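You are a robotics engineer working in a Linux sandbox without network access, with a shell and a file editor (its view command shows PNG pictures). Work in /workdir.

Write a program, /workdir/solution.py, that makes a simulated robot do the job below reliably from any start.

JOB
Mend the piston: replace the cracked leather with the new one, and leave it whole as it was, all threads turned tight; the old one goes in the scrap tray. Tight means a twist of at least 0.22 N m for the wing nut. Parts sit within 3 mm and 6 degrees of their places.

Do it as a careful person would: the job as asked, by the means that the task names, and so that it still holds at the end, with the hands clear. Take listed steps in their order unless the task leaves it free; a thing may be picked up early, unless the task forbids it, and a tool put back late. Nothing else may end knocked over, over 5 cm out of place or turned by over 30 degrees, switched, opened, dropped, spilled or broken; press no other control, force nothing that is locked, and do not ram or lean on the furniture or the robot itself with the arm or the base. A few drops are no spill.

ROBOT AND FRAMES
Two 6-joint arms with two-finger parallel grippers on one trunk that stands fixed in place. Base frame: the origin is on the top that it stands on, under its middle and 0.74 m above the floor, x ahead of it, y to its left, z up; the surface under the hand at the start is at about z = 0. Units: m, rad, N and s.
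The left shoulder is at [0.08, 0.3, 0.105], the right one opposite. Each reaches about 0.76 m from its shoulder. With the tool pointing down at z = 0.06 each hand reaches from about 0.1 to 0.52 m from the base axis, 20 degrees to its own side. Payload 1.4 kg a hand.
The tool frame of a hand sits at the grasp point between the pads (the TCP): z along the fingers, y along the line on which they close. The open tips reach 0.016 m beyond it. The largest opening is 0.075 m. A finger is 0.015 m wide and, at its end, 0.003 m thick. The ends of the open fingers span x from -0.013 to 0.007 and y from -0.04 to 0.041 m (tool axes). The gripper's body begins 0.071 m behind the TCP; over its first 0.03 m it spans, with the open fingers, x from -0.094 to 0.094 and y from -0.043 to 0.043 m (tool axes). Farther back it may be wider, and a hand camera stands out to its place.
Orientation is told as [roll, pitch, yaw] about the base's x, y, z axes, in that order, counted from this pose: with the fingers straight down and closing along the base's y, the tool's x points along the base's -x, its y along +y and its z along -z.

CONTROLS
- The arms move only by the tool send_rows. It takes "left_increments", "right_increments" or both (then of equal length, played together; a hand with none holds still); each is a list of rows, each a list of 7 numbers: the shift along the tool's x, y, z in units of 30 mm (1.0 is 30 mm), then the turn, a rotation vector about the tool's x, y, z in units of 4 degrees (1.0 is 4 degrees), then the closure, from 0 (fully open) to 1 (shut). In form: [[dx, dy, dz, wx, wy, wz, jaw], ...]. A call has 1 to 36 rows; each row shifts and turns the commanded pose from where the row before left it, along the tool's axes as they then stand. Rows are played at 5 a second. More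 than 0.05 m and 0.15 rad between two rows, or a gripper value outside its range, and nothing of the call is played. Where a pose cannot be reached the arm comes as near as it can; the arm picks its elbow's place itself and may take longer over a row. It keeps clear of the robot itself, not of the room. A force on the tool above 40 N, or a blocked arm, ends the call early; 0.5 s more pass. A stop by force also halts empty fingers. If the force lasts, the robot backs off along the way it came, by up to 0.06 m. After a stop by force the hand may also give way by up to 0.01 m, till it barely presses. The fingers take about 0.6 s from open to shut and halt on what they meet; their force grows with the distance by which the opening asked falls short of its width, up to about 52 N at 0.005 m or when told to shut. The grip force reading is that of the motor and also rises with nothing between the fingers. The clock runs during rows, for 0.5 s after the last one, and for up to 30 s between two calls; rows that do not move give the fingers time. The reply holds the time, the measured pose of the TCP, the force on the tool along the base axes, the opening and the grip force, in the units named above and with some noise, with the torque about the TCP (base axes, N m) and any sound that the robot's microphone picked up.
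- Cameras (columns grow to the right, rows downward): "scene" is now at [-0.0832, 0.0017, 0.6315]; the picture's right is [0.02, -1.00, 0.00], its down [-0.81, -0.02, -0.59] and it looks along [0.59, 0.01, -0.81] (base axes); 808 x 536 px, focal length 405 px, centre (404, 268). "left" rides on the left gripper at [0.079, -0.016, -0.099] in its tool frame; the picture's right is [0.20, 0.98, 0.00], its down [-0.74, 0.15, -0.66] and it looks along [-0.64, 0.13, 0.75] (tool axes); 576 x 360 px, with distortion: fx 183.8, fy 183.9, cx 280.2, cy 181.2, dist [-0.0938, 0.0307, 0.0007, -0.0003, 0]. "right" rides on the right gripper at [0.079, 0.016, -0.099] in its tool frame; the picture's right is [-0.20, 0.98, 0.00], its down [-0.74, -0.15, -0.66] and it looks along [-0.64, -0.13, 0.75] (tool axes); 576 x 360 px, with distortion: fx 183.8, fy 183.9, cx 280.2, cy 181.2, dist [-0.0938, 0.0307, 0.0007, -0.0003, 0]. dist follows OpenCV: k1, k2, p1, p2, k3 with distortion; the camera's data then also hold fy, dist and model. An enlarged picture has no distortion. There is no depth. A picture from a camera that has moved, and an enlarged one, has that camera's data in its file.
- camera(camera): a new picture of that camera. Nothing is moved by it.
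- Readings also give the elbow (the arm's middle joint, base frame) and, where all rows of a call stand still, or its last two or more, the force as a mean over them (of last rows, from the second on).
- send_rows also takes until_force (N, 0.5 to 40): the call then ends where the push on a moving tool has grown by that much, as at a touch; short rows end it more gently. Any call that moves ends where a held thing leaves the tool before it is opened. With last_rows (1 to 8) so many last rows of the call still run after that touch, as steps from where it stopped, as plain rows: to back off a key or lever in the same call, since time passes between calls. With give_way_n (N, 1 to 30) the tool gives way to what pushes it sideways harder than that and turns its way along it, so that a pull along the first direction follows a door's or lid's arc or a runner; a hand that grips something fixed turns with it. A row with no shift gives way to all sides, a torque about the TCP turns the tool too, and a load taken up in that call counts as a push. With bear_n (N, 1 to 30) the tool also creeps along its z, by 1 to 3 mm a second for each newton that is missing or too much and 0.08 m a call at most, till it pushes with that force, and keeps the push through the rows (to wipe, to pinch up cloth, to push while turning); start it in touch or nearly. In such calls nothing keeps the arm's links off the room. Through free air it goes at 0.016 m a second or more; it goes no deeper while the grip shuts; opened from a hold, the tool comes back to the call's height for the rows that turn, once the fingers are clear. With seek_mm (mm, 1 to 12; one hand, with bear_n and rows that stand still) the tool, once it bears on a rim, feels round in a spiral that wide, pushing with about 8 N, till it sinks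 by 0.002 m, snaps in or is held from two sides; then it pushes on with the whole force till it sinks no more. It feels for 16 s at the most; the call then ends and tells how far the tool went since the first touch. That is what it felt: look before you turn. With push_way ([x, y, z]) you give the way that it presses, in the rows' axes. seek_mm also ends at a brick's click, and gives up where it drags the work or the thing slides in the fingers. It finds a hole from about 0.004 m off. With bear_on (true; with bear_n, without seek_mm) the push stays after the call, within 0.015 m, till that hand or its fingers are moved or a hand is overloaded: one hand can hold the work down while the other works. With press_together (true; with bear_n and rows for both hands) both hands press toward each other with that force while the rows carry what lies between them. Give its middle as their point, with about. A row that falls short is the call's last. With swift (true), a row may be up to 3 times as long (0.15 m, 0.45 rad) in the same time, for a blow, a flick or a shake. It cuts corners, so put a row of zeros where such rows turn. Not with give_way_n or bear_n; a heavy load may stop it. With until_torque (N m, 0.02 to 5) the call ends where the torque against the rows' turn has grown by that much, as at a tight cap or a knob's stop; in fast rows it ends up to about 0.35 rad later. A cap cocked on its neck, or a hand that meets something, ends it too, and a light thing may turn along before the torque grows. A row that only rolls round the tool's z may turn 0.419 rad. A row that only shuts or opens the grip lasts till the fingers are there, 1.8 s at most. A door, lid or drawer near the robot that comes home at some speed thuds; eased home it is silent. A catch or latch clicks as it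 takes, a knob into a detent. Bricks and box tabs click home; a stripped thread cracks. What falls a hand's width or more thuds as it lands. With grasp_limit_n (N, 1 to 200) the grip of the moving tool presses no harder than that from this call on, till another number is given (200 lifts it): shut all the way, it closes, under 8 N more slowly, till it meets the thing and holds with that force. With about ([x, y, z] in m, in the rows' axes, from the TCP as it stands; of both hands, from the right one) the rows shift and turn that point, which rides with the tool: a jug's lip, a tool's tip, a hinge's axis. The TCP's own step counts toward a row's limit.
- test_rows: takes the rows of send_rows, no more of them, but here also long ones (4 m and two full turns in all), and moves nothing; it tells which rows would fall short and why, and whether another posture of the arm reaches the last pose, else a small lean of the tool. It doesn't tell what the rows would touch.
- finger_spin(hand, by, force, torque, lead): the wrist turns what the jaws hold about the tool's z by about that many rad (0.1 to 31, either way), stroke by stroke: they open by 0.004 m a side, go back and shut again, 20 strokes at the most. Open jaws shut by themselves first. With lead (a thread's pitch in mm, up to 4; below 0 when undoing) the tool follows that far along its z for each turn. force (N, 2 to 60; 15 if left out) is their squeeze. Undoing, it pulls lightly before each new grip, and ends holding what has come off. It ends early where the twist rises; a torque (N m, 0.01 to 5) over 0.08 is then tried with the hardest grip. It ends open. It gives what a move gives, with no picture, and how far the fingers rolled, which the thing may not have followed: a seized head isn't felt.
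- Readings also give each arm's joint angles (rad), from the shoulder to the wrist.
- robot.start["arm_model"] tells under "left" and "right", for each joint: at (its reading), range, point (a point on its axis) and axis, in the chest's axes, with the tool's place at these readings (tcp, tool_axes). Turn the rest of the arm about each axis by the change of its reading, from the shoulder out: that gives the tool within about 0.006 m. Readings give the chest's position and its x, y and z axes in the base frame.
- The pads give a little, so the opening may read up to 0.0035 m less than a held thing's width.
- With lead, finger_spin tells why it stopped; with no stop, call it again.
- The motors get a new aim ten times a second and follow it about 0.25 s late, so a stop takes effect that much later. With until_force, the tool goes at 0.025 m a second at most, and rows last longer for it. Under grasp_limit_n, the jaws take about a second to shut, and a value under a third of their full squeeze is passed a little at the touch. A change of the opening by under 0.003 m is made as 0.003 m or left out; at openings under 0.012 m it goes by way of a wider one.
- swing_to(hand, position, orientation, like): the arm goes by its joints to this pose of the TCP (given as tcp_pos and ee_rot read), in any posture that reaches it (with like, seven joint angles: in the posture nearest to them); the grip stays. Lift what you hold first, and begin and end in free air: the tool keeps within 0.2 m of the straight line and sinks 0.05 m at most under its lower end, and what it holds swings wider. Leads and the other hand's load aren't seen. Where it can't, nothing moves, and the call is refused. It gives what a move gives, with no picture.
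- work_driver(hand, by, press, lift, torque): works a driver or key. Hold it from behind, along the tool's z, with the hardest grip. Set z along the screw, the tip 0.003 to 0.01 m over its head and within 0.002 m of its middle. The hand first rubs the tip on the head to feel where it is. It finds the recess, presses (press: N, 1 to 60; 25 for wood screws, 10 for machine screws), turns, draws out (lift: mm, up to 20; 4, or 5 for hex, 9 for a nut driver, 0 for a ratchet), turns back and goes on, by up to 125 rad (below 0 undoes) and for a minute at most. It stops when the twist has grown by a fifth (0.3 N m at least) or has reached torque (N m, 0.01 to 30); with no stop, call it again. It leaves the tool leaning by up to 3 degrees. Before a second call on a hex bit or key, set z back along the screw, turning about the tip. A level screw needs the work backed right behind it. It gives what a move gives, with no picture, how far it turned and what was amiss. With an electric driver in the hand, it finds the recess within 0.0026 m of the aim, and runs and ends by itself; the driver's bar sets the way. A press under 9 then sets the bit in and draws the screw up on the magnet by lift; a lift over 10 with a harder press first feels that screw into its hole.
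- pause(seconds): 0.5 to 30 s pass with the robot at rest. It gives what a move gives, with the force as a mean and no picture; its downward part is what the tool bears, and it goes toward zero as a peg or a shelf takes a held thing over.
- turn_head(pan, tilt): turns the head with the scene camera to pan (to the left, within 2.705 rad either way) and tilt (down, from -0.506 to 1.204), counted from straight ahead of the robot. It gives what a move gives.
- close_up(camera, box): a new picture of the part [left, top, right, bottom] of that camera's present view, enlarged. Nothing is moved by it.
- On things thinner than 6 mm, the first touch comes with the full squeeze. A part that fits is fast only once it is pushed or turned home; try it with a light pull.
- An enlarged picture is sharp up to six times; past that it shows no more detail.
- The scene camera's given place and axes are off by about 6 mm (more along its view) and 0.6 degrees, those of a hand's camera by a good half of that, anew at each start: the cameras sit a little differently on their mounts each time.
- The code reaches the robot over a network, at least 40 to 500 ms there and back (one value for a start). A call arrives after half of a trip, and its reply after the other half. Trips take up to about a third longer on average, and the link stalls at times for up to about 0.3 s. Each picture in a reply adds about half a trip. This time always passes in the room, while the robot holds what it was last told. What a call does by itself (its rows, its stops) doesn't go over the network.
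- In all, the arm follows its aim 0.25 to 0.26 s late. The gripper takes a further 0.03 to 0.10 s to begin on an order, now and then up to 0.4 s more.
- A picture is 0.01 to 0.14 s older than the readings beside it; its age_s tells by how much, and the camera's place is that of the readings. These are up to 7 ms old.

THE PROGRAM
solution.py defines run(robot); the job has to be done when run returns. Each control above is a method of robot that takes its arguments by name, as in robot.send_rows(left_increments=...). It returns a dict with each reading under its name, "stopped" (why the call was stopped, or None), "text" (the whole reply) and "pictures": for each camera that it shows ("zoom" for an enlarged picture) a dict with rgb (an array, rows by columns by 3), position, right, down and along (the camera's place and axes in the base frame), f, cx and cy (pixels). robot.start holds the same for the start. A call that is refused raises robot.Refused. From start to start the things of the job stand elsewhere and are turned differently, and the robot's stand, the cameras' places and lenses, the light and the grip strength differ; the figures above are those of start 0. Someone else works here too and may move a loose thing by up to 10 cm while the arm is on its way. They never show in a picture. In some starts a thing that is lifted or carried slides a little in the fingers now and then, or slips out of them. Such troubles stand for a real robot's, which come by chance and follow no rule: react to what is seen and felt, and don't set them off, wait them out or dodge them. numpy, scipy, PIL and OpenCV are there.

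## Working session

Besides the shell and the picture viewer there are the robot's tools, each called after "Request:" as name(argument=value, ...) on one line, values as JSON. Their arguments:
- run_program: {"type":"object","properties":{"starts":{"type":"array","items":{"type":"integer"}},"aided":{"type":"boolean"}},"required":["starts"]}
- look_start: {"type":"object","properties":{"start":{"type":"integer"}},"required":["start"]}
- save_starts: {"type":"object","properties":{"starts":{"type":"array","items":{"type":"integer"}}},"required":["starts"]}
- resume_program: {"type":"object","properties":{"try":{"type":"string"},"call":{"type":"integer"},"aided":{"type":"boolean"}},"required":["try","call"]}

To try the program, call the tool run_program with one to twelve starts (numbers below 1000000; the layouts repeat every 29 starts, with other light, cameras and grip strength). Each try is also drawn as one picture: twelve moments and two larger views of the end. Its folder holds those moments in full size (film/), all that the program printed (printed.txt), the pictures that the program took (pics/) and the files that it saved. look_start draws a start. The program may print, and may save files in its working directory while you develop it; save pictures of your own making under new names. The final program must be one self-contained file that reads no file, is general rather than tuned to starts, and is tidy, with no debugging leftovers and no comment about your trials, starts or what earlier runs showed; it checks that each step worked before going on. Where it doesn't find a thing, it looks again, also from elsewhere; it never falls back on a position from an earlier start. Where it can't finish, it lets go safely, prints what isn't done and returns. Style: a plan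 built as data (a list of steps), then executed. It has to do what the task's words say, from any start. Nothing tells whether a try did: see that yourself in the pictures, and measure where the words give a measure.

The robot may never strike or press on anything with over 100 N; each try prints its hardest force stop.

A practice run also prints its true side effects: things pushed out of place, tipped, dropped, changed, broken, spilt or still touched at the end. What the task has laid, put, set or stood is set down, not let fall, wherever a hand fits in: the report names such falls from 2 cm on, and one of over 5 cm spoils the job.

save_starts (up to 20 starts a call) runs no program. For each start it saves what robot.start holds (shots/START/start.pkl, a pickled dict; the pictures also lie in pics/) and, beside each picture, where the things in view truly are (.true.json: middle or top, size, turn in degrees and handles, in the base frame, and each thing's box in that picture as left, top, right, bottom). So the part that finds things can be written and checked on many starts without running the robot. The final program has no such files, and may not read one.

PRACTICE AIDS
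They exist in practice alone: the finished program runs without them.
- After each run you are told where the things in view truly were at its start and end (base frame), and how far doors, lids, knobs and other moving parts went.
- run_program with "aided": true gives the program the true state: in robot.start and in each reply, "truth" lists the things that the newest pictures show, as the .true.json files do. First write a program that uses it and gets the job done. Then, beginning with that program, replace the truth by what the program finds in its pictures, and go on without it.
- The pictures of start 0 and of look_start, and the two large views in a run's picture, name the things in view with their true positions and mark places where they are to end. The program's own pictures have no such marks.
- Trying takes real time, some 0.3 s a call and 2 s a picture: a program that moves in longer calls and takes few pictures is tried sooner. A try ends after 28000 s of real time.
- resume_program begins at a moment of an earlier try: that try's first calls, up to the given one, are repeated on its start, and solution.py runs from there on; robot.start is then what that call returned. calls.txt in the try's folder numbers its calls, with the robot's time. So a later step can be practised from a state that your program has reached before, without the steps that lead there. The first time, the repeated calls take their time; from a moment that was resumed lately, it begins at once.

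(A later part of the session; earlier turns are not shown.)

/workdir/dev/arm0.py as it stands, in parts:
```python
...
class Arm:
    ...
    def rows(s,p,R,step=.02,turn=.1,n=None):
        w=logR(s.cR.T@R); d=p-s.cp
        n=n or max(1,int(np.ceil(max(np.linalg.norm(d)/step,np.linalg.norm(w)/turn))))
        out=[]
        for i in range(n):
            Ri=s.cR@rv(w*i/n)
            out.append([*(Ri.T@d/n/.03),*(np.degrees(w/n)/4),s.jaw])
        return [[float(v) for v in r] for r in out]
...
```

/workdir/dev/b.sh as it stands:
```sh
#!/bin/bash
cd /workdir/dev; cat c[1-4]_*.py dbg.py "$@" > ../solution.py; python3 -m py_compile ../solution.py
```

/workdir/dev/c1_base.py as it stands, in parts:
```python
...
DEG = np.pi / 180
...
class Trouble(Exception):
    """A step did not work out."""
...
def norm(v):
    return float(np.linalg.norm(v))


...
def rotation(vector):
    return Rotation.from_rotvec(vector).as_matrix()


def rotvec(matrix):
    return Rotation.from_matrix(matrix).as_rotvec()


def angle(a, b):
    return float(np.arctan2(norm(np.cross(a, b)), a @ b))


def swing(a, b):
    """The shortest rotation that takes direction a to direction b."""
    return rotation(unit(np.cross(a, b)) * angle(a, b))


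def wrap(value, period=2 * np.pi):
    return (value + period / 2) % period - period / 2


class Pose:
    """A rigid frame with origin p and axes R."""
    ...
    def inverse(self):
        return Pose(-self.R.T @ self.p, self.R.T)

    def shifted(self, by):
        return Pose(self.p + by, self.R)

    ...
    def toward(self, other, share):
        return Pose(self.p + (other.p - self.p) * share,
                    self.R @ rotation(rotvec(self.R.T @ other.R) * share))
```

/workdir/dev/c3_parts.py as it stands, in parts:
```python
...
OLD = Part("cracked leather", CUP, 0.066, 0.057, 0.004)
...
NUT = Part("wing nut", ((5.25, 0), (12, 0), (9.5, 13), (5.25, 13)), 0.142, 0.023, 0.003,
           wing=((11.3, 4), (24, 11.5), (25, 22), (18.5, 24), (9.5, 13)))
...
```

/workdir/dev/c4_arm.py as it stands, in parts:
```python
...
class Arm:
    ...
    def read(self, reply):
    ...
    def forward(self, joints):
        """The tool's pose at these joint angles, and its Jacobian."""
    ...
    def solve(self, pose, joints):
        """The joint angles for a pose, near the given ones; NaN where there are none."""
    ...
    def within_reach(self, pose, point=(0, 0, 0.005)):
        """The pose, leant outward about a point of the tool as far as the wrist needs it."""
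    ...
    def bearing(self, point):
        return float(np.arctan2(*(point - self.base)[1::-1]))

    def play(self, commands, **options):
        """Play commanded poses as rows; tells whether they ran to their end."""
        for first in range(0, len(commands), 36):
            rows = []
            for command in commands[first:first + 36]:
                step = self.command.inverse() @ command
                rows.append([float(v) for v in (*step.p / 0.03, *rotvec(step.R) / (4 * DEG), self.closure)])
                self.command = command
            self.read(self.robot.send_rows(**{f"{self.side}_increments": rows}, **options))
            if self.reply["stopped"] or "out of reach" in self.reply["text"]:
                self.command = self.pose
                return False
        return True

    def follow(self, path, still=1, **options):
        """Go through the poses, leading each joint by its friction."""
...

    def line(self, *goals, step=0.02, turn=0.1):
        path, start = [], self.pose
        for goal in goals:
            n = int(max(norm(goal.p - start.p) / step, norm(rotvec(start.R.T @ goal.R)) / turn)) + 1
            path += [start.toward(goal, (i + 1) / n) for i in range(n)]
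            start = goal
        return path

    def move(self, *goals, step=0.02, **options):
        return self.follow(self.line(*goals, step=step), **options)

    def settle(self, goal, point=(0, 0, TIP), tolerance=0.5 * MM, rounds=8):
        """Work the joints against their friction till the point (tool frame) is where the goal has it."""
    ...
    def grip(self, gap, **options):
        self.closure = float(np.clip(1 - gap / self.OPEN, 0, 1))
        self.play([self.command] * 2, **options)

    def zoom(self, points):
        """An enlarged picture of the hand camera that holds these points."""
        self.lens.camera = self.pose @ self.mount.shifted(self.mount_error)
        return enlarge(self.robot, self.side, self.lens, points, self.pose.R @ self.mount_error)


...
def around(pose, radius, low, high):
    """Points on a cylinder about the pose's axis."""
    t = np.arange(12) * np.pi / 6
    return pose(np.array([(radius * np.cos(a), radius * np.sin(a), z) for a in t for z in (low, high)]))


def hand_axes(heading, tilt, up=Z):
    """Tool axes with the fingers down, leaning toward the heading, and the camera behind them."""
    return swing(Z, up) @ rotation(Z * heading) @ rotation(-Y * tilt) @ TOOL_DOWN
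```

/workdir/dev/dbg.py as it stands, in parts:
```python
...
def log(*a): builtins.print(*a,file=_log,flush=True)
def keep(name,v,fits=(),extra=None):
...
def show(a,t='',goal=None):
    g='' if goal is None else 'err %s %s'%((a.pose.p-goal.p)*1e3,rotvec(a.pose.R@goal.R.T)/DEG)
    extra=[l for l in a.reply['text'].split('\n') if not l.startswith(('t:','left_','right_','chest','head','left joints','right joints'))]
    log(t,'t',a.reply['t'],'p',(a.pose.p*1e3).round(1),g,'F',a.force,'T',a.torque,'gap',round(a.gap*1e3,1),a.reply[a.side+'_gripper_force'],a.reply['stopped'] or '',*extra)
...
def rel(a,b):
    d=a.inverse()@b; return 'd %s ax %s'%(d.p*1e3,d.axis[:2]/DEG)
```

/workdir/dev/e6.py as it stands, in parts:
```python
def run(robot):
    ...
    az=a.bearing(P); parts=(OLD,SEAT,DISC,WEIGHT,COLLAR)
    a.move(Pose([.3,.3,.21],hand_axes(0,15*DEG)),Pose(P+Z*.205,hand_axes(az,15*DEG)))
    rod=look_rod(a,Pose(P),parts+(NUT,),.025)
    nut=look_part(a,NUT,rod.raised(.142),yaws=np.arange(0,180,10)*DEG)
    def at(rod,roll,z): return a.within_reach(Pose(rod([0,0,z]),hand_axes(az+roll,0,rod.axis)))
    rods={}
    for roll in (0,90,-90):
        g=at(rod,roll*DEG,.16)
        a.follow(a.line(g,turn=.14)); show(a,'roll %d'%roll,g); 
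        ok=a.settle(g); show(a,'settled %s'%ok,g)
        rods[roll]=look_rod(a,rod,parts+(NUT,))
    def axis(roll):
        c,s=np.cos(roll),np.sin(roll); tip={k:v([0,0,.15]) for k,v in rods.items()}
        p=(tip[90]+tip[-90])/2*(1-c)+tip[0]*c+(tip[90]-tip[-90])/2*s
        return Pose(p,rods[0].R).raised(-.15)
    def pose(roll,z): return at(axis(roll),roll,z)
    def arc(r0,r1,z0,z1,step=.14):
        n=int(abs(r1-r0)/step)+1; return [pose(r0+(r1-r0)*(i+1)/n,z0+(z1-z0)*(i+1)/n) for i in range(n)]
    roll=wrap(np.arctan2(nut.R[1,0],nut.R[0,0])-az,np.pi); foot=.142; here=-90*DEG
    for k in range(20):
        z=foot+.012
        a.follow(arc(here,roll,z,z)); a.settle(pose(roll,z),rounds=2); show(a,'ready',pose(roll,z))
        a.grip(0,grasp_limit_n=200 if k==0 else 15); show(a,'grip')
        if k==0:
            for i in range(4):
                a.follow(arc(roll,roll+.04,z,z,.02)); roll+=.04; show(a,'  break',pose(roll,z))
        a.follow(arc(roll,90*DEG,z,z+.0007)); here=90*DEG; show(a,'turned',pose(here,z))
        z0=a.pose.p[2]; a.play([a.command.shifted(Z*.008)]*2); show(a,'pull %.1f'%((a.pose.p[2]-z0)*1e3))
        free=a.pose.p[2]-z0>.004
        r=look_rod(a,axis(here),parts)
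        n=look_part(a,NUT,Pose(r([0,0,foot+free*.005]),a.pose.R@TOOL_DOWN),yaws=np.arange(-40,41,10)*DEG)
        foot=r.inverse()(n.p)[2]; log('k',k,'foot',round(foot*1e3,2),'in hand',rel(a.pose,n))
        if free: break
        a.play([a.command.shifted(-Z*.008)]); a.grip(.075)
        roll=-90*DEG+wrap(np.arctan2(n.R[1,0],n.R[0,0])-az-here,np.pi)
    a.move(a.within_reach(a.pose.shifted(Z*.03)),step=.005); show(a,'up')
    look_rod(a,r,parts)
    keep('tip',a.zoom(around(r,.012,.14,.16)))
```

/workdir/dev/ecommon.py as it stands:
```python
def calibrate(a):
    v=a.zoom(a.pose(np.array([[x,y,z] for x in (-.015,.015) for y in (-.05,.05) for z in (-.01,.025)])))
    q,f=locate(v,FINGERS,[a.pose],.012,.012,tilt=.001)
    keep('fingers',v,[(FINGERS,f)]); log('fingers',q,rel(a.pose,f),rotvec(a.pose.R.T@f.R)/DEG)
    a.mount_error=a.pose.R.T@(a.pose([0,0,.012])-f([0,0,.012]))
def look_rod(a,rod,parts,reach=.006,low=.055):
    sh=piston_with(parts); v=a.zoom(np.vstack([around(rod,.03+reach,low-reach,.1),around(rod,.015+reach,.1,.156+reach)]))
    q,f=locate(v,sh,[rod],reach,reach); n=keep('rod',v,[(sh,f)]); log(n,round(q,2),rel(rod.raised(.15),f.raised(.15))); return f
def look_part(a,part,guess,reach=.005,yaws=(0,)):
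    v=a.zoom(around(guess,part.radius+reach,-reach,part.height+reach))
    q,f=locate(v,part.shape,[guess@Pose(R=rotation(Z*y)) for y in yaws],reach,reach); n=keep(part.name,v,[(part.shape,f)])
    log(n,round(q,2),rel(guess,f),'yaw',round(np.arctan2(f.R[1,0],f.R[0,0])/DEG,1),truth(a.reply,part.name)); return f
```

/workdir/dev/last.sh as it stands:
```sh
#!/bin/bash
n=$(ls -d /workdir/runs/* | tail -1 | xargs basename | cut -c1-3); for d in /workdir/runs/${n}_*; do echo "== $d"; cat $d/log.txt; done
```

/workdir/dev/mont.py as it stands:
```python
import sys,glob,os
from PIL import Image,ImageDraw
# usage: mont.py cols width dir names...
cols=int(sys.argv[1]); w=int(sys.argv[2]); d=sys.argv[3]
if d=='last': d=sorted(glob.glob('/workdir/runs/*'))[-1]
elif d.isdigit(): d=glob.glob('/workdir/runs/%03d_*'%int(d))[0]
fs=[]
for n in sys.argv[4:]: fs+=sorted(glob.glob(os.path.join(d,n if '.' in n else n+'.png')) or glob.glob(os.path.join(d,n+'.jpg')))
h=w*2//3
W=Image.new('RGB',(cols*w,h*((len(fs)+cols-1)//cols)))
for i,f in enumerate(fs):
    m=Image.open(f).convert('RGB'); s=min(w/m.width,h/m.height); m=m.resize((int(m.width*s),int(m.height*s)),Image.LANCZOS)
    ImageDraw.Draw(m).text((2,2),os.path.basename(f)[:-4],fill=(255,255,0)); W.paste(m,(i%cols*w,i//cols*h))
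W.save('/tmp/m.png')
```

Request:
run_program(starts=[0], aided=true)

```text
start 0: the program crashed; ended at 52 s after 37 calls; force stops 0; side effects: none; picture: runs/010_start0/film.png
truly, at the start (base frame, m): new leather middle [0.374, 0.094, 0.008], turned -98.0 degrees; brass valve seat middle [0.29, 0.15, 0.084], turned -90.0 degrees; red valve disc middle [0.29, 0.15, 0.104], turned -90.0 degrees; iron valve weight middle [0.29, 0.15, 0.119], turned -90.0 degrees; steel collar middle [0.29, 0.15, 0.136], turned -90.0 degrees; wing nut middle [0.29, 0.15, 0.154], turned -90.0 degrees; cracked leather middle [0.29, 0.15, 0.073], turned -90.0 degrees; scrap top [0.37, -0.1, 0.004], turned -90.0 degrees; piston leaflet middle [0.614, 0.278, 0.133], turned -91.0 degrees; scrap tray middle [0.37, -0.1, 0.012], turned -90.0 degrees; seedling pot middle [0.65, -0.44, 0.043], turned 0.0 degrees
truly, at the end (base frame, m): new leather middle [0.374, 0.094, 0.008], turned -98.0 degrees; brass valve seat middle [0.29, 0.15, 0.084], turned -90.0 degrees; red valve disc middle [0.29, 0.15, 0.104], turned -90.0 degrees; iron valve weight middle [0.29, 0.15, 0.119], turned -90.0 degrees; steel collar middle [0.29, 0.15, 0.136], turned -90.0 degrees; wing nut middle [0.29, 0.15, 0.154], turned -94.0 degrees; cracked leather middle [0.29, 0.15, 0.073], turned -90.0 degrees; scrap top [0.37, -0.1, 0.004], turned -90.0 degrees; scrap tray middle [0.37, -0.1, 0.012], turned -90.0 degrees; seedling pot middle [0.65, -0.44, 0.043], turned 0.0 degrees; piston leaflet middle [0.614, 0.278, 0.133], turned -91.0 degrees
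Traceback (most recent call last):
  File "solution.py", line 538, in run
    a.follow(arc(here,roll,z,z)); a.settle(pose(roll,z),rounds=2); show(a,'ready',pose(roll,z))
                                  ~~~~~~~~^^^^^^^^^^^^^^^^^^^^^^^
  File "solution.py", line 445, in settle
    self.play([self.forward(np.clip(self.joints + lead, self.range[:, 0] + 0.002, self.range[:, 1] - 0.002))[0]] * 2)
    ~~~~~~~~~^^^^^^^^^^^^^^^^^^^^^^^^^^^^^^^^^^^^^^^^^^^^^^^^^^^^^^^^^^^^^^^^^^^^^^^^^^^^^^^^^^^^^^^^^^^^^^^^^^^^^^^^
  File "solution.py", line 406, in play
    self.read(self.robot.send_rows(**{f"{self.side}_increments": rows}, **options))
              ~~~~~~~~~~~~~~~~~~~~^^^^^^^^^^^^^^^^^^^^^^^^^^^^^^^^^^^^^^^^^^^^^^^^
Refused: row 1 steps farther than a row can; nothing moved
```

```bash
cd /workdir; dev/last.sh > /tmp/l; head -34 /tmp/l | sed "s/{'name.*size[^y]*//"; grep -e ^k -e ^pull /tmp/l | cut -c1-110; tail -4 /tmp/l
```

```text
== /workdir/runs/010_start0
fingers 0.7978865127567645 d [ 3.54  0.67 -1.55] ax [0. 0.] [-0.    0.    0.65]
001_rod 0.84 d [-1.36  6.91  0.49] ax [ 3.06 -0.41]
002_wing_nut 0.79 d [-0.14  0.3   0.48] ax [ 0.44 -0.06] yaw 89.4 yaw': -90.0, 'tilt': 0, 'foot_top_z': [0.142, 0.166]}
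roll 0 t 9.5 p [289.5 157.8 160.3] err [ 0.37  0.94 -0.18] [0.01 0.   0.29] F [-2.   1.4 -2.1] T [-0.03 -0.02  0.03] gap 74.9 0.0 
settled False t 19.2 p [289.4 157.2 160.1] err [ 0.27  0.34 -0.38] [0.04 0.05 0.06] F [ 0.3 -0.1 -1. ] T [-0.02 -0.01 -0.01] gap 74.9 0.1 
003_rod 0.79 d [ 2.34 -0.11  4.56] ax [0.32 0.29]
roll 90 t 23.4 p [288.9 157.4 159.1] err [-0.27  0.56 -1.38] [ 0.02 -0.2  -0.1 ] F [ 1.4 -1.4  0.9] T [-0.01 -0.02 -0.03] gap 74.9 0.2 
settled False t 33.0 p [289.9 157.3 160.4] err [ 0.73  0.46 -0.08] [ 0.06 -0.15  0.01] F [-0.3 -1.2  0.3] T [-0.03 -0.02 -0.04] gap 74.9 0.1 
004_rod 0.77 d [-0.92 -2.73  3.64] ax [0.66 0.14]
roll -90 t 39.3 p [256.6  78.5 160.1] err [-32.57 -78.34  -0.38] [  -8.18    1.44 -159.74] F [-1.4  1.1 -1.7] T [0.02 0.   0.  ] gap 74.9 0.1 
settled False t 49.0 p [256.1  78.2 160.7] err [-33.07 -78.64   0.22] [  -8.68    1.3  -159.73] F [-0.1  0.3 -0.1] T [-0.02 -0.02 -0.05] gap 74.9 0.0 
005_rod 0.72 d [1.58 0.49 1.73] ax [ 0.74 -0.44]
004_rod 0.77 d [-0.92 -2.73  3.64] ax [0.66 0.14]
roll -90 t 39.3 p [256.6  78.5 160.1] err [-32.57 -78.34  -0.38] [  -8.18    1.44 -159.74] F [-1.4  1.1 -1.7] T [0.02 0.   0.  ] gap 74.9 0.1 
settled False t 49.0 p [256.1  78.2 160.7] err [-33.07 -78.64   0.22] [  -8.68    1.3  -159.73] F [-0.1  0.3 -0.1] T [-0.02 -0.02 -0.05] gap 74.9 0.0 
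005_rod 0.72 d [1.58 0.49 1.73] ax [ 0.74 -0.44]
```

```bash
cd /workdir/dev; python3 - <<'E'
s=open('c4_arm.py').read()
a=s.index('    def line(self'); b=s.index('    def move(self')
s=s[:a]+'''    def line(self, *goals, step=0.02, turn=0.11):
        """Poses along straight lines through the goals; wide turns go the way the joints allow."""
        path, start, joints = [], self.pose, self.joints
        for goal in goals:
            end = self.solve(goal, self.rest)
            if np.isnan(end).any():
                raise Trouble("a pose is out of reach")
            turning = abs(end - joints)[[0, 5]].sum() + norm(rotvec(start.R.T @ goal.R)) / 2
            n = int(max(norm(goal.p - start.p) / step, min(turning, 1.3 * norm(end - joints)) / turn)) + 1
            for share in np.arange(1, n + 1) / n:
                pose = start.toward(goal, share)
                if turning > 1:
                    pose.R = self.forward(joints + (end - joints) * share)[0].R
                path.append(pose)
            start, joints = goal, end
        return path

'''+s[b:]
open('c4_arm.py','w').write(s)
s=open('e6.py').read()
s=s.replace("a.follow(a.line(g,turn=.14))","a.move(g)").replace("ok=a.settle(g); show(a,'settled %s'%ok,g)","pass")
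open('e6.py','w').write(s)
E
./b.sh ecommon.py e6.py
```

```text
(no output)
```

Request:
run_program(starts=[0], aided=true)

```text
start 0: the program crashed; ended at 48 s after 26 calls; force stops 0; side effects: none; picture: runs/011_start0/film.png
truly, at the start (base frame, m): new leather middle [0.374, 0.094, 0.008], turned -98.0 degrees; brass valve seat middle [0.29, 0.15, 0.084], turned -90.0 degrees; red valve disc middle [0.29, 0.15, 0.104], turned -90.0 degrees; iron valve weight middle [0.29, 0.15, 0.119], turned -90.0 degrees; steel collar middle [0.29, 0.15, 0.136], turned -90.0 degrees; wing nut middle [0.29, 0.15, 0.154], turned -90.0 degrees; cracked leather middle [0.29, 0.15, 0.073], turned -90.0 degrees; scrap top [0.37, -0.1, 0.004], turned -90.0 degrees; piston leaflet middle [0.614, 0.278, 0.133], turned -91.0 degrees; scrap tray middle [0.37, -0.1, 0.012], turned -90.0 degrees; seedling pot middle [0.65, -0.44, 0.043], turned 0.0 degrees
truly, at the end (base frame, m): new leather middle [0.374, 0.094, 0.008], turned -98.0 degrees; brass valve seat middle [0.29, 0.15, 0.085], turned -90.0 degrees; red valve disc middle [0.29, 0.15, 0.104], turned -90.0 degrees; iron valve weight middle [0.29, 0.15, 0.12], turned -90.0 degrees; steel collar middle [0.29, 0.15, 0.137], turned -90.0 degrees; wing nut middle [0.29, 0.15, 0.155], turned 57.0 degrees; cracked leather middle [0.29, 0.15, 0.074], turned -90.0 degrees; scrap top [0.37, -0.1, 0.004], turned -90.0 degrees; scrap tray middle [0.37, -0.1, 0.012], turned -90.0 degrees; seedling pot middle [0.65, -0.44, 0.043], turned 0.0 degrees; piston leaflet middle [0.614, 0.278, 0.133], turned -91.0 degrees
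Traceback (most recent call last):
  File "solution.py", line 547, in run
    a.follow(arc(here,roll,z,z)); a.settle(pose(roll,z),rounds=2); show(a,'ready',pose(roll,z))
    ~~~~~~~~^^^^^^^^^^^^^^^^^^^^
  File "solution.py", line 421, in follow
    return self.play(commands + commands[-1:] * still, **options)
           ~~~~~~~~~^^^^^^^^^^^^^^^^^^^^^^^^^^^^^^^^^^^^^^^^^^^^^
  File "solution.py", line 406, in play
    self.read(self.robot.send_rows(**{f"{self.side}_increments": rows}, **options))
              ~~~~~~~~~~~~~~~~~~~~^^^^^^^^^^^^^^^^^^^^^^^^^^^^^^^^^^^^^^^^^^^^^^^^
Refused: row 1 steps farther than a row can; nothing moved
```

```bash
cd /workdir; dev/last.sh > /tmp/l; head -30 /tmp/l | tail -24| sed "s/{'name.*size[^y]*//"; grep -e ^k -e ^pull /tmp/l | cut -c1-90; tail -4 /tmp/l
```

```text
== /workdir/runs/011_start0
fingers 0.7924834483570152 d [ 3.48  0.64 -1.52] ax [0. 0.] [-0.   0.   0.6]
001_rod 0.82 d [-1.09  7.69  0.88] ax [ 2.92 -0.42]
002_wing_nut 0.76 d [-0.13  0.06  0.07] ax [ 0.39 -0.31] yaw 89.5 yaw': -90.0, 'tilt': 0, 'foot_top_z': [0.142, 0.166]}
roll 0 t 9.5 p [289.1 158.6 160.6] err [-0.28  0.96 -0.27] [ 0.34  0.05 -0.12] F [-2.3  1.4 -2.3] T [-0.02 -0.03  0.03] gap 74.9 0.0 
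003_rod 0.79 d [ 2.11 -0.3   4.11] ax [0.48 0.33]
roll 90 t 14.6 p [289.8 158.4 160.3] err [ 0.38  0.78 -0.57] [-0.08 -0.41  0.02] F [ 1.7 -1.2 -0.3] T [ 0.    0.01 -0.01] gap 74.9 0.0 
004_rod 0.75 d [-1.36 -3.67  3.04] ax [0.8  0.31]
roll -90 t 23.4 p [287.3 159.5 159.1] err [-2.12  1.88 -1.77] [ 0.04 -0.01 -0.18] F [ 0.9  0.  -0.2] T [0.02 0.   0.  ] gap 74.9 0.0 
005_rod 0.76 d [ 3.63 -2.72  1.27] ax [0.68 0.31]
ready t 28.6 p [293.7 156.1 156.3] err [ 0.67 -0.33 -0.84] [-0.18 -0.08  0.06] F [-0.1  0.3 -0.5] T [-0.03 -0.05 -0.02] gap 74.9 0.1 
grip t 30.4 p [292.3 156.5 156.6]  F [ 0.2  0.1 -0.3] T [0.01 0.12 0.07] gap 22.8 52.0 
  break t 32.1 p [292.7 156.8 156.5] err [-0.31  0.29 -0.72] [-0.21  0.32 -1.2 ] F [1.8 0.8 0.9] T [-0.01  0.22 -0.17] gap 22.8 52.2 
  break t 33.7 p [292.6 156.9 156.6] err [-0.39  0.3  -0.71] [-0.19  0.38 -1.02] F [-3.   1.   0.5] T [-0.01 -0.2  -0.17] gap 22.8 52.1 
  break t 35.3 p [292.8 156.7 156.6] err [-0.16  0.02 -0.79] [-0.1   0.29 -0.56] F [-1.2 -1.7  0.2] T [ 0.05  0.04 -0.11] gap 22.8 51.3 
  break t 36.9 p [292.7 156.8 156.7] err [-0.23  0.05 -0.78] [-0.11  0.13 -0.84] F [-1.3  0.9  0.9] T [-0.03  0.22 -0.07] gap 22.8 52.0 
turned t 41.5 p [291.1 156.5 157.4] err [ 3.16  2.5  -0.55] [ 0.29 -0.92 -0.39] F [ 2.6 -0.3  2.7] T [ 0.05 -0.01 -0.04] gap 22.8 52.4 
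pull 0.3 t 42.8 p [289.8 156.6 157.7]  F [-0.6  1.2 -6.2] T [-0.16 -0.19 -0.07] gap 22.8 52.0 
006_rod 0.7 d [-1.04  0.27  0.41] ax [ 0.57 -0.07]
007_wing_nut 0.79 d [0.01 0.04 0.61] ax [ 1.45 -1.12] yaw 56.8 yaw': 57.0, 'tilt': 0, 'foot_top_z': [0.143, 0.167]}
k 0 foot 142.61 in hand d [ 3.73  1.32 10.78] ax [-1.45 -1.12]
pull 0.3 t 42.8 p [289.8 156.6 157.7]  F [-0.6  1.2 -6.2] T [-0.16 -0.19 -0.07] gap 22.8 5
k 0 foot 142.61 in hand d [ 3.73  1.32 10.78] ax [-1.45 -1.12]
pull 0.3 t 42.8 p [289.8 156.6 157.7]  F [-0.6  1.2 -6.2] T [-0.16 -0.19 -0.07] gap 22.8 52.0 
006_rod 0.7 d [-1.04  0.27  0.41] ax [ 0.57 -0.07]
007_wing_nut 0.79 d [0.01 0.04 0.61] ax [ 1.45 -1.12] yaw 56.8 {'name': 'wing nut', 'centre': [0.29, 0.15, 0.155], 'size': [0.05, 0.024, 0.024], 'yaw': 57.0, 'tilt': 0, 'foot_top_z': [0.143, 0.167]}
k 0 foot 142.61 in hand d [ 3.73  1.32 10.78] ax [-1.45 -1.12]
```

```bash
cd /workdir/dev; python3 - <<'E'
s=open('c4_arm.py').read()
a=s.index('        for first in range(0, len(commands), 36):'); b=s.index('            if self.reply["stopped"]')
s=s[:a]+'''        rows = []
        for command in commands:
            start = self.command
            n = int(max(norm(command.p - start.p) / 0.048, norm(rotvec(start.R.T @ command.R)) / 0.148)) + 1
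            for share in np.arange(1, n + 1) / n:
                step = self.command.inverse() @ start.toward(command, share)
                rows.append([float(v) for v in (*step.p / 0.03, *rotvec(step.R) / (4 * DEG), self.closure)])
                self.command = start.toward(command, share)
        for first in range(0, len(rows), 36):
            self.read(self.robot.send_rows(**{f"{self.side}_increments": rows[first:first + 36]}, **options))
'''+s[b:]
open('c4_arm.py','w').write(s)
s=open('e6.py').read()
s=s[:s.index("    a.move(a.within_reach(a.pose.shifted(Z*.03))")]
s=s.replace("for i in range(4):","for i in range(0):").replace("a.settle(pose(roll,z),rounds=2); ","")
s+='''    held=a.pose.inverse()@n
    a.move(a.within_reach(a.pose.shifted(Z*.03)),step=.005); show(a,'up')
    def park(part,held,spot):
        goal=Pose(spot,rotation(Z*a.bearing(np.array(spot))))@held.inverse()
        top=a.within_reach(Pose([*goal.p[:2],a.pose.p[2]],goal.R))
        a.move(top,goal.shifted(Z*.025)); show(a,'over',goal.shifted(Z*.025))
        f=look_part(a,part,a.pose@held,.004); log('in hand',rel(a.pose,f))
        a.move(goal.shifted(-Z*.02),step=.003,until_force=4); show(a,'touch',goal)
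        f=look_part(a,part,a.pose@held,.004); 
        a.grip(.075); f=look_part(a,part,f,.004); log('table in tool frame',rel(a.pose,f))
        for i in range(2):
            a.move(a.pose.shifted(-Z*.02),step=.003,until_force=4); show(a,'tips down')
        f=look_part(a,part,f,.004); log('tips on table',rel(a.pose,f),'depth',(f.axis@(a.pose.p-f.p))*1e3,'tilt',angle(-f.axis,a.pose.axis)/DEG)
        a.move(a.pose.shifted(Z*.04)); 
        keep('parked',a.zoom(around(f,part.radius+.006,-.005,part.height+.005)))
        a.move(a.within_reach(Pose([*a.pose.p[:2],.2],a.pose.R)))
    if abs(wrap(np.arctan2(n.R[1,0],n.R[0,0])-az-here))>1.5: held=held@Pose(R=rotation(Z*np.pi))
    park(NUT,held,[.33,.30,0])
    parts=list(parts); spots=[[.3,.38,0],[.39,.39,0],[.26,.46,0],[.35,.49,0],[.37,-.1,.004]]
    for part,spot in zip(parts[::-1],spots):
        tilt=20*DEG
        def hand(rod,z): 
            R=hand_axes(az,tilt,rod.axis); return Pose(rod([0,0,z])-R@[.0015,0,.013],R)
        a.move(hand(rod,.18)); rod=look_rod(a,rod,tuple(parts),.01)
        keep('tip',a.zoom(around(rod,.014,.135,.16)))
        g=hand(rod,part.seat+part.tips+.004); a.move(g); r=look_rod(a,rod,tuple(parts))
        g=hand(r,part.seat+part.tips); a.move(g); a.settle(g,rounds=2); show(a,'at '+part.name,g)
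        a.grip(0,grasp_limit_n=25); show(a,'grip')
        held=a.pose.inverse()@Pose(r([0,0,part.seat]),swing(Z,r.axis)@rotation(Z*az))
        for z in (.01,.16-part.seat-.015,.16-part.seat+.015):
            g=hand(r,part.seat+part.tips+z); a.move(g,step=.005); show(a,'lift',g)
        parts.pop(); f=look_part(a,part,a.pose@held); held=a.pose.inverse()@f; log('held',rel(a.pose,f))
        if part is OLD: break
        park(part,held,spot)
    look_rod(a,rod,())
'''
open('e6.py','w').write(s)
E
./b.sh ecommon.py e6.py
```

```text
(no output)
```

Request:
run_program(starts=[0], aided=true)

```text
start 0: the program ran to its end; ended at 604 s after 281 calls; force stops 2, the hardest at 42 N; side effects: none; picture: runs/012_start0/film.png
truly, at the start (base frame, m): new leather middle [0.374, 0.094, 0.008], turned -98.0 degrees; brass valve seat middle [0.29, 0.15, 0.084], turned -90.0 degrees; red valve disc middle [0.29, 0.15, 0.104], turned -90.0 degrees; iron valve weight middle [0.29, 0.15, 0.119], turned -90.0 degrees; steel collar middle [0.29, 0.15, 0.136], turned -90.0 degrees; wing nut middle [0.29, 0.15, 0.154], turned -90.0 degrees; cracked leather middle [0.29, 0.15, 0.073], turned -90.0 degrees; scrap top [0.37, -0.1, 0.004], turned -90.0 degrees; piston leaflet middle [0.614, 0.278, 0.133], turned -91.0 degrees; scrap tray middle [0.37, -0.1, 0.012], turned -90.0 degrees; seedling pot middle [0.65, -0.44, 0.043], turned 0.0 degrees
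truly, at the end (base frame, m): new leather middle [0.374, 0.094, 0.008], turned -98.0 degrees; brass valve seat middle [0.338, 0.487, 0.019], turned -24.0 degrees; red valve disc middle [0.251, 0.462, 0.005], turned -18.0 degrees; iron valve weight middle [0.382, 0.39, 0.011], turned -42.0 degrees; steel collar middle [0.382, 0.39, 0.028], turned -41.0 degrees; wing nut middle [0.285, 0.382, 0.012], turned 86.0 degrees; cracked leather middle [0.338, 0.487, 0.008], turned -24.0 degrees; scrap top [0.37, -0.1, 0.004], turned -90.0 degrees; scrap tray middle [0.37, -0.1, 0.012], turned -90.0 degrees; seedling pot middle [0.65, -0.44, 0.043], turned 0.0 degrees; piston leaflet middle [0.614, 0.278, 0.133], turned -91.0 degrees
```

```bash
cd /workdir; dev/last.sh > /tmp/l; grep -e '^k ' -e ^pull /tmp/l | cut -c1-80 | paste - - | cut -c1-9,80-; sed -n '/^up/,$p' /tmp/l | sed "s/{'name.*centre//; s/'size[^y]*//; s/T \[[^]]*\]//; s/'foot_top.*//" | tr -s ' ' | cut -c1-150
```

```text
pull 0.5  	k 0 foot 142.36 in hand d [ 1.62  1.34 10.76] ax [-1.12 -1.18]
pull 0.2  	k 1 foot 143.21 in hand d [3.84 1.58 9.81] ax [-1.47 -1.47]
pull 0.3  	k 2 foot 143.91 in hand d [ 3.59  1.48 10.08] ax [-1.37 -1.52]
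pull 0.6  	k 3 foot 144.67 in hand d [5.23 1.44 9.61] ax [-1.84 -1.5 ]
pull 0.4 ]	k 4 foot 145.41 in hand d [4.22 1.46 9.5 ] ax [-1.74 -1.53]
pull 0.2 ]	k 5 foot 145.92 in hand d [ 3.11  1.47 10.13] ax [-1.11 -1.25]
pull 0.0 ]	k 6 foot 146.84 in hand d [3.17 1.38 9.05] ax [-1.27 -1.43]
pull 0.3 ]	k 7 foot 147.1 in hand d [-1.16  1.34 13.01] ax [-0.29 -0.33]
pull 0.3 ]	k 8 foot 147.58 in hand d [ 5.52  1.43 11.69] ax [-2.12 -0.86]
pull 0.2 ]	k 9 foot 148.34 in hand d [ 5.99  1.58 10.86] ax [-2.26 -1.  ]
pull 0.1 ]	k 10 foot 149.26 in hand d [ 5.03  1.55 10.47] ax [-2.03 -1.43]
pull 0.4 ]	k 11 foot 150.03 in hand d [ 6.62  1.28 11.22] ax [-2.52 -1.28]
pull 0.3 ]	k 12 foot 150.66 in hand d [ 4.85  1.64 11.05] ax [-1.94 -1.42]
pull 0.2 a	k 13 foot 152.24 in hand d [ 7.89  1.21 13.89] ax [-3.39  0.28]
pull -0.14	k 14 foot 152.25 in hand d [ 9.53  1.38 14.89] ax [-3.71  0.9 ]
pull -0.1g	k 15 foot 151.66 in hand d [20.44  1.3   7.41] ax [-3.97  0.48]
pull 0.0 a	k 16 foot 142.43 in hand d [-32.61   4.58  20.52] ax [-3.01 -3.11]
pull 4.7 ]	k 17 foot 150.68 in hand d [18.    0.33  5.36] ax [-4.39  0.55]
up t 398.0 p [303.6 148.5 192.4] F [-0.2 -0.2 -1.4] gap 0.0 13.2 
over t 402.4 p [346.1 295.8 29.9] err [-0.95 -0.1 -1.82] [0.08 0.26 0.19] F [-1. 0.1 -0.1] gap 0.0 13.3 
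042_wing_nut 0.11 d [ 0.79 -0.51 -5. ] ax [-0.04 0.53] yaw 1.1 ': [0.29, 0.15, 0.163], yaw': 35.0, 'tilt': 0, 
in hand d [17.5 -0.05 10.41] ax [-4.24 1.06]
touch t 405.1 p [345.7 296.2 15.8] err [-1.35 0.3 9.08] [0.08 0.26 0.24] F [-1.1 -1.6 0.3] gap 0.0 13.4 stopped in row 7 (left hand): the force on the
043_wing_nut 0.16 d [ 0.69 -4.66 1.53] ax [ 1.76 -0.04] yaw 0.1 ': [0.29, 0.15, 0.163], yaw': 35.0, 'tilt': 0, 
044_wing_nut 0.05 d [-0.19 -4.3 7.22] ax [0.39 2.9 ] yaw -0.5 ': [0.29, 0.15, 0.163], yaw': 35.0, 'tilt': 0, 
table in tool frame d [ 16.66 -13.2 -1.05] ax [-6.43 4.49]
tips down t 409.2 p [348. 301.2 17.7] F [ 0.7 -0.4 1.2] gap 74.9 0.1 stopped in row 3 (left hand): the force on the tool changed by as much as was ask
tips down t 410.7 p [347.9 301.3 17.7] F [-0.6 -0.7 0.3] gap 74.9 0.0 stopped in row 2 (left hand): the force on the tool changed by as much as was as
045_wing_nut 0.07 d [-4.66 0.17 7.55] ax [-2.08 -0.09] yaw 0.1 ': [0.29, 0.15, 0.163], yaw': 35.0, 'tilt': 0, 
tips on table d [ 19.66 -13.88 -9.77] ax [-4.2 3.92] depth -7.328103801909426 tilt 5.756532502497567
047_rod 0.75 d [ 0.47 -0.37 -0.77] ax [ 0.05 -0.05]
049_rod 0.7 d [ 2.36 -0.74 0.22] ax [0.01 0.04]
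at steel collar t 425.5 p [287.4 159.7 146.9] err [-1.19 1.71 0.7 ] [0.18 0.22 0.22] F [-1.3 0.9 -1.4] gap 74.9 0.0 
grip t 428.3 p [287.7 159.6 148.7] F [-1. 0.4 -0.1] gap 43.9 26.1 
lift t 429.7 p [288.4 157.6 153.2] err [-0.71 -0.33 -2.98] [ 0.31 1.02 -0.22] F [-0.9 1.1 -1.4] gap 43.9 26.2 
lift t 431.1 p [288. 158.9 159.3] err [-1.38 1. -1.88] [0.37 0.92 0.15] F [-0.4 -0.2 -2.3] gap 43.9 25.8 
lift t 433.5 p [289.6 157.5 188.2] err [-1.34 -0.23 -2.94] [ 0.59 1.05 -0.33] F [-1.5 1.7 -3. ] gap 43.9 25.7 
050_steel_collar 0.12 d [ 6.49 -2.99 -5.44] ax [0.57 1.47] yaw -33.9 ': [0.29, 0.15, 0.136], yaw': -90.0, 'tilt': 0, 
held d [-2.54 -3.84 26.03] ax [-20.04 1.43]
over t 438.9 p [283.5 377.9 46.2] err [-4.58 -1.49 -2.38] [-0.03 1.21 -0.12] F [-0.6 0.2 1.5] gap 43.9 25.6 
051_steel_collar 0.09 d [-2.02 -2.72 -2.69] ax [ 2.57 -2.64] yaw 18.3 ': [0.29, 0.15, 0.136], yaw': -90.0, 'tilt': 0, 
in hand d [ 0.29 -6.62 27.77] ax [-22.41 -1.23]
touch t 442.7 p [281.6 378.2 15. ] err [-6.48 -1.19 -8.58] [-0.23 1.81 -0.01] F [-0.2 -0.3 1.4] gap 43.9 25.0 stopped in row 12 (left hand): the force
052_steel_collar 0.16 d [ 2.86 -1.45 -5.9 ] ax [1.9 1.21] yaw 18.4 ': [0.29, 0.15, 0.136], yaw': -90.0, 'tilt': 0, 
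053_steel_collar 0.26 d [-7.44 3.43 6.03] ax [11.74 -0.34] yaw 18.2 ': [0.29, 0.15, 0.136], yaw': -90.0, 'tilt': 0, 
table in tool frame d [ 1.86 -9.65 25.9 ] ax [-32.38 4.17]
tips down t 446.8 p [278.6 386.2 17.3] F [-0.1 0.1 0.2] gap 74.9 0.0 stopped in row 2 (left hand): the force on the tool changed by as much as was ask
tips down t 448.2 p [278.8 385.8 17.3] F [-0.2 0.7 0.6] gap 74.9 0.1 stopped in row 3 (left hand): the force on the tool changed by as much as was ask
054_steel_collar 0.29 d [-1.7 2.08 -0.25] ax [ 5.22 -0.41] yaw 18.2 ': [0.29, 0.15, 0.136], yaw': -90.0, 'tilt': 0, 
tips on table d [ 3.53 -8.95 25.22] ax [-36.56 3.88] depth 22.205091461684674 tilt 39.9153486637466
056_rod 0.76 d [-0.1 -0.48 0.11] ax [0.13 0.12]
058_rod 0.7 d [ 2.8 -0.44 0.09] ax [-0.11 -0.08]
at iron valve weight t 464.1 p [288.1 158. 135.5] err [-0.25 0.13 0.33] [-0.03 -0.12 0.05] F [-0.3 -0.4 -0.7] gap 74.9 0.1 
grip t 467.3 p [287.9 158.6 137. ] F [-0.1 0.5 0. ] gap 26.9 24.4 
lift t 468.7 p [287.4 158.5 141.1] err [-1.48 0.69 -4.05] [ 0.37 0.71 -0.04] F [-1.2 -0.2 -3. ] gap 26.9 24.0 
lift t 471.1 p [288.2 158.2 168.5] err [-2.09 0.55 -3.62] [ 0.78 1.13 -0.01] F [-2.5 1. -2.8] gap 26.9 24.5 
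lift t 473.5 p [290.3 157.8 198.6] err [-1.56 0.33 -3.47] [ 0.53 0.95 -0.04] F [-0.8 -0.5 -2.1] gap 26.9 24.4 
059_iron_valve_weight 0.61 d [0.42 0.86 0.58] ax [ 0.08 -0.53] yaw -33.2 ': [0.292, 0.148, 0.181], yaw': -90.0, 'tilt': 1, 
held d [ 5.56 0.44 27.74] ax [-19.78 -0.33]
over t 479.3 p [381.6 387.6 49.4] err [-4.26 -0.99 -3.55] [-0.31 0.96 -0.17] F [-1.2 0.5 0. ] gap 26.9 24.1 
060_iron_valve_weight 0.59 d [-1.35 -0.37 -0. ] ax [-0.09 -0.03] yaw 15.1 ': [0.385, 0.391, 0.034], yaw': -42.0, 'tilt': 2, 
in hand d [ 6.83 0.07 27.28] ax [-19.7 -0.35]
touch t 482.6 p [378.8 386.8 26.7] err [-7.06 -1.79 -1.25] [-0.57 1.9 -0.17] F [0.6 0.7 0.6] gap 26.9 24.7 stopped in row 9 (left hand): the force on 
061_iron_valve_weight 0.68 d [-1.82 -0.61 -0.07] ax [ 0.86 -0. ] yaw 15.1 ': [0.382, 0.39, 0.011], yaw': -42.0, 'tilt': 0, 
062_iron_valve_weight 0.68 d [ 0.05 0.2 -0.06] ax [0.09 0.25] yaw 15.1 ': [0.382, 0.39, 0.011], yaw': -42.0, 'tilt': 0, 
table in tool frame d [ 7.43 0.28 27.19] ax [-20.72 -0.07]
tips down t 487.6 p [380.7 387.2 13.6] F [-1.1 1.3 0.7] gap 74.6 0.1 stopped in row 7 (left hand): the force on the tool changed by as much as was ask
tips down t 489.1 p [380.8 387. 13.6] F [-0.8 0.8 1.5] gap 74.6 0.1 stopped in row 2 (left hand): the force on the tool changed by as much as was aske
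063_iron_valve_weight 0.63 d [ 0.87 0.17 -0.08] ax [ 0.06 -0.01] yaw 15.1 ': [0.382, 0.39, 0.011], yaw': -42.0, 'tilt': 0, 
tips on table d [ 4.44 0.43 14.52] ax [-21.36 -0.08] depth 15.127443312471538 tilt 21.89164156198349
065_rod 0.76 d [0.31 0.47 0.26] ax [-0.12 -0.11]
067_rod 0.71 d [ 3.75 -1.55 -0.08] ax [-0.02 0.07]
at red valve disc t 505.1 p [287.8 156.7 115.4] err [-0.79 -0.63 0.18] [-0.05 0.21 0.04] F [-1.1 0.8 0. ] gap 74.6 0.0 
grip t 507.7 p [287.6 157. 115. ] F [ 0.5 0.8 -0.4] gap 40.8 22.5 
lift t 509.4 p [288.5 158. 123.8] err [-0.61 0.73 -1.4 ] [0.27 0.21 0.12] F [-1.6 -0.2 -1.1] gap 40.8 22.3 
lift t 512.0 p [289.2 158. 158.4] err [-1.78 0.92 -2.75] [0.64 0.79 0.12] F [-2.1 0.6 -1.7] gap 40.8 22.0 
lift t 514.5 p [291.7 157.4 188.4] err [-0.84 0.47 -2.71] [ 0.26 0.49 -0.16] F [-0.1 0.5 -1.3] gap 40.8 22.2 
068_red_valve_disc 0.68 d [ 3.26 0.23 -1.59] ax [-0.87 0.41] yaw -33.3 ': [0.293, 0.148, 0.178], yaw': -90.0, 'tilt': 0, 
held d [-0.78 1.04 18.39] ax [-18.47 0.41]
over t 520.6 p [253.7 455.1 40.7] err [-1.81 0.18 -1.45] [-0.06 0.63 -0.24] F [-0.5 0.6 0.6] gap 40.8 22.2 
069_red_valve_disc 0.67 d [-2.18 0.2 -0.22] ax [-0.06 -0.03] yaw 38.4 ': [0.253, 0.463, 0.03], yaw': -18.0, 'tilt': 1, 
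in hand d [ 1.35 1.24 17.9 ] ax [-18.42 0.38]
touch t 524.1 p [252.1 454.2 15.6] err [-3.41 -0.72 -1.55] [-0.43 0.93 -0.28] F [ 0. -0.3 0. ] gap 40.8 22.5 stopped in row 10 (left hand): the force 
070_red_valve_disc 0.66 d [-2.12 0.3 -0.27] ax [ 0.14 -0.17] yaw 38.3 ': [0.251, 0.462, 0.005], yaw': -18.0, 'tilt': 1, 
071_red_valve_disc 0.61 d [-3.63 -0.76 2.15] ax [1.93 0.26] yaw 38.4 ': [0.251, 0.462, 0.005], yaw': -18.0, 'tilt': 0, 
table in tool frame d [ 4.09 0.04 14.83] ax [-20.48 0.72]
tips down t 527.9 p [251.6 455. 15.7] F [0. 0. 1.1] gap 74.6 0.0 stopped in row 2 (left hand): the force on the tool changed by as much as was asked; 
tips down t 529.3 p [251.6 454.9 15.7] F [-0.4 0. 1.6] gap 74.6 0.1 stopped in row 2 (left hand): the force on the tool changed by as much as was aske
072_red_valve_disc 0.61 d [-0.18 0.69 0.01] ax [0.05 0.03] yaw 38.4 ': [0.251, 0.462, 0.005], yaw': -18.0, 'tilt': 0, 
tips on table d [ 4.3 0.36 14.75] ax [-20.58 0.74] depth 15.300529036619993 tilt 21.061406166885025
074_rod 0.81 d [-0.52 -0.37 -0.94] ax [-0.25 0.24]
076_rod 0.7 d [ 5.28 -1.66 0.43] ax [ 0.26 -0.25]
at brass valve seat t 545.9 p [287.9 156.3 101. ] err [-0.93 -0.7 0.21] [ 0.01 0.22 -0.1 ] F [ 1.4 -0.5 1.1] gap 74.9 0.2 
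grip t 548.2 p [286.9 157.8 100. ] F [ 2.4 -1.1 -0.1] gap 46.8 26.6 
lift t 549.9 p [287.4 158.8 107.8] err [-1.95 1.87 -2.98] [0.31 0.57 0.09] F [-1. 0.4 -2.4] gap 46.8 26.8 
lift t 553.7 p [289.5 158.8 171.4] err [-3.31 2.32 -5.29] [1.11 1.62 0.12] F [-2.5 0.6 -4.7] gap 46.8 26.8 
lift t 556.3 p [293.1 157.4 202.2] err [-1.29 1.12 -4.44] [ 0.74 1.25 -0.08] F [-2.1 1.4 -3.8] gap 46.8 26.4 
077_brass_valve_seat 0.53 d [ 0.86 0.3 -0.66] ax [-0.31 0.05] yaw -33.2 ': [0.295, 0.148, 0.186], yaw': -90.0, 'tilt': 1, 
held d [ 4.96 0.67 31.66] ax [-18.86 0.05]
over t 562.9 p [340.7 482.6 50.5] err [-4.88 -3.68 -6.03] [-1.07 1.45 -0.22] F [ 0.5 -0.7 -0.8] gap 46.8 27.2 
078_brass_valve_seat 0.5 d [-1.86 0.05 0.19] ax [-0.1 -0.03] yaw 33.0 ': [0.342, 0.489, 0.035], yaw': -24.0, 'tilt': 0, 
in hand d [ 6.65 0.71 30.86] ax [-18.76 0.01]
touch t 565.7 p [338.2 480.2 33.9] err [-7.38 -6.08 2.37] [-1.8 2.27 -0.39] F [-1.5 0.1 -1.2] gap 46.8 26.9 stopped in row 6 (left hand): the force on
079_brass_valve_seat 0.52 d [-1.68 0.27 0. ] ax [-0.16 -0.21] yaw 32.8 ': [0.339, 0.487, 0.019], yaw': -24.0, 'tilt': 1, 
080_brass_valve_seat 0.52 d [-1.87 -0.27 0.8 ] ax [ 0.08 -0.09] yaw 32.8 ': [0.338, 0.487, 0.019], yaw': -24.0, 'tilt': 0, 
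table in tool frame d [ 7.97 0.61 29.76] ax [-18.77 -0.25]
tips down t 571.0 p [337.4 480.5 14.7] F [-0.2 -0.6 1.1] gap 74.9 0.1 stopped in row 8 (left hand): the force on the tool changed by as much as was as
tips down t 572.5 p [337.5 480.4 14.7] F [0.2 1.4 0.7] gap 74.9 0.1 stopped in row 3 (left hand): the force on the tool changed by as much as was aske
081_brass_valve_seat 0.48 d [0.83 0.74 0.19] ax [ 0.08 -0.01] yaw 32.8 ': [0.338, 0.487, 0.019], yaw': -24.0, 'tilt': 0, 
tips on table d [ 1.3 0.79 11.54] ax [-18.63 -0.33] depth 11.337289315047178 tilt 18.978472601479815
083_rod 0.46 d [ 1.43 -0.5 -4.22] ax [ 0.64 -0.24]
085_rod 0.42 d [ 6.66 -2.13 -2.33] ax [ 0.33 -0.25]
at cracked leather t 589.5 p [283.9 158.4 80.8] err [-5.6 1.95 5.09] [0.29 1.02 0.08] F [-9.5 4.4 12. ] gap 74.6 0.0 
grip t 594.8 p [286.7 157.3 81.2] F [-6.8 3.3 13.4] gap 9.8 26.4 
lift t 596.3 p [285.8 157.8 82.5] err [-4.34 1.46 -3.19] [ 0.26 1.18 -0.24] F [-3.5 4.4 -7. ] gap 9.8 26.2 
lift t 599.8 p [286.7 159.1 87. ] err [ -7.91 3.51 -67.54] [ 5. 8.28 -0.7 ] F [ 1.2 -0.4 -0.5] gap 9.6 25.2 stopped in row 14 (left hand): the force o
lift t 602.8 p [286.7 159.1 87.2] err [ -9.85 3.84 -97.28] [ 5.15 8.52 -0.7 ] F [-0.6 0. -1.7] gap 9.6 25.1 stopped in row 11 (left hand): the force o
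086_cracked_leather 0.12 d [ 1.88 4.38 -7.29] ax [ 0.39 -0.48] yaw -34.0 ': [0.338, 0.487, 0.008], yaw': -24.0, 'tilt': 0, 
held d [ 2.36 5.63 30.24] ax [-19.82 -1.07]
087_rod 0.49 d [2.65 1.38 2.41] ax [-4.42 1.83]
```

```bash
cd /workdir; python3 dev/mont.py 4 430 last '031*' '033*' '035*' '037*' '066*' '075*' 'o077*.jpg' '082*' '084*' '083*' '073*' 'o087*.jpg' 2>&1 | tail -1; grep -B4 -A1 -e '^k 13' runs/012*/log.txt | cut -c1-250 | sed "s/{'name.*centre//; s/'size[^y]*//"
```

```text
turned t 314.1 p [291.5 158.7 169.8] err [3.14 4.64 3.23] [ 0.04 -1.95  0.63] F [1.5 1.4 2.1] T [ 0.02 -0.06 -0.04] gap 23.3 10.3 
pull 0.2 t 315.3 p [290.7 158.8 170. ]  F [0.9 1.8 0.2] T [ 0.01 -0.06  0.01] gap 23.3 10.7 
032_rod 0.69 d [-2.38 -1.07 -0.1 ] ax [ 0.52 -0.07]
033_wing_nut 0.8 d [-0.28 -0.08  1.58] ax [3.39 0.28] yaw 57.0 ': [0.289, 0.15, 0.165], yaw': 58.0, 'tilt': 4, 'foot_top_z': [0.151, 0.178]}
k 13 foot 152.24 in hand d [ 7.89  1.21 13.89] ax [-3.39  0.28]
ready t 325.1 p [286.8 154.  168. ] err [-6.69 -0.97  1.91] [-0.74  0.59  0.32] F [ 1.7 -0.2  1.2] T [ 0.02 -0.02  0.  ] gap 74.9 0.0 
```

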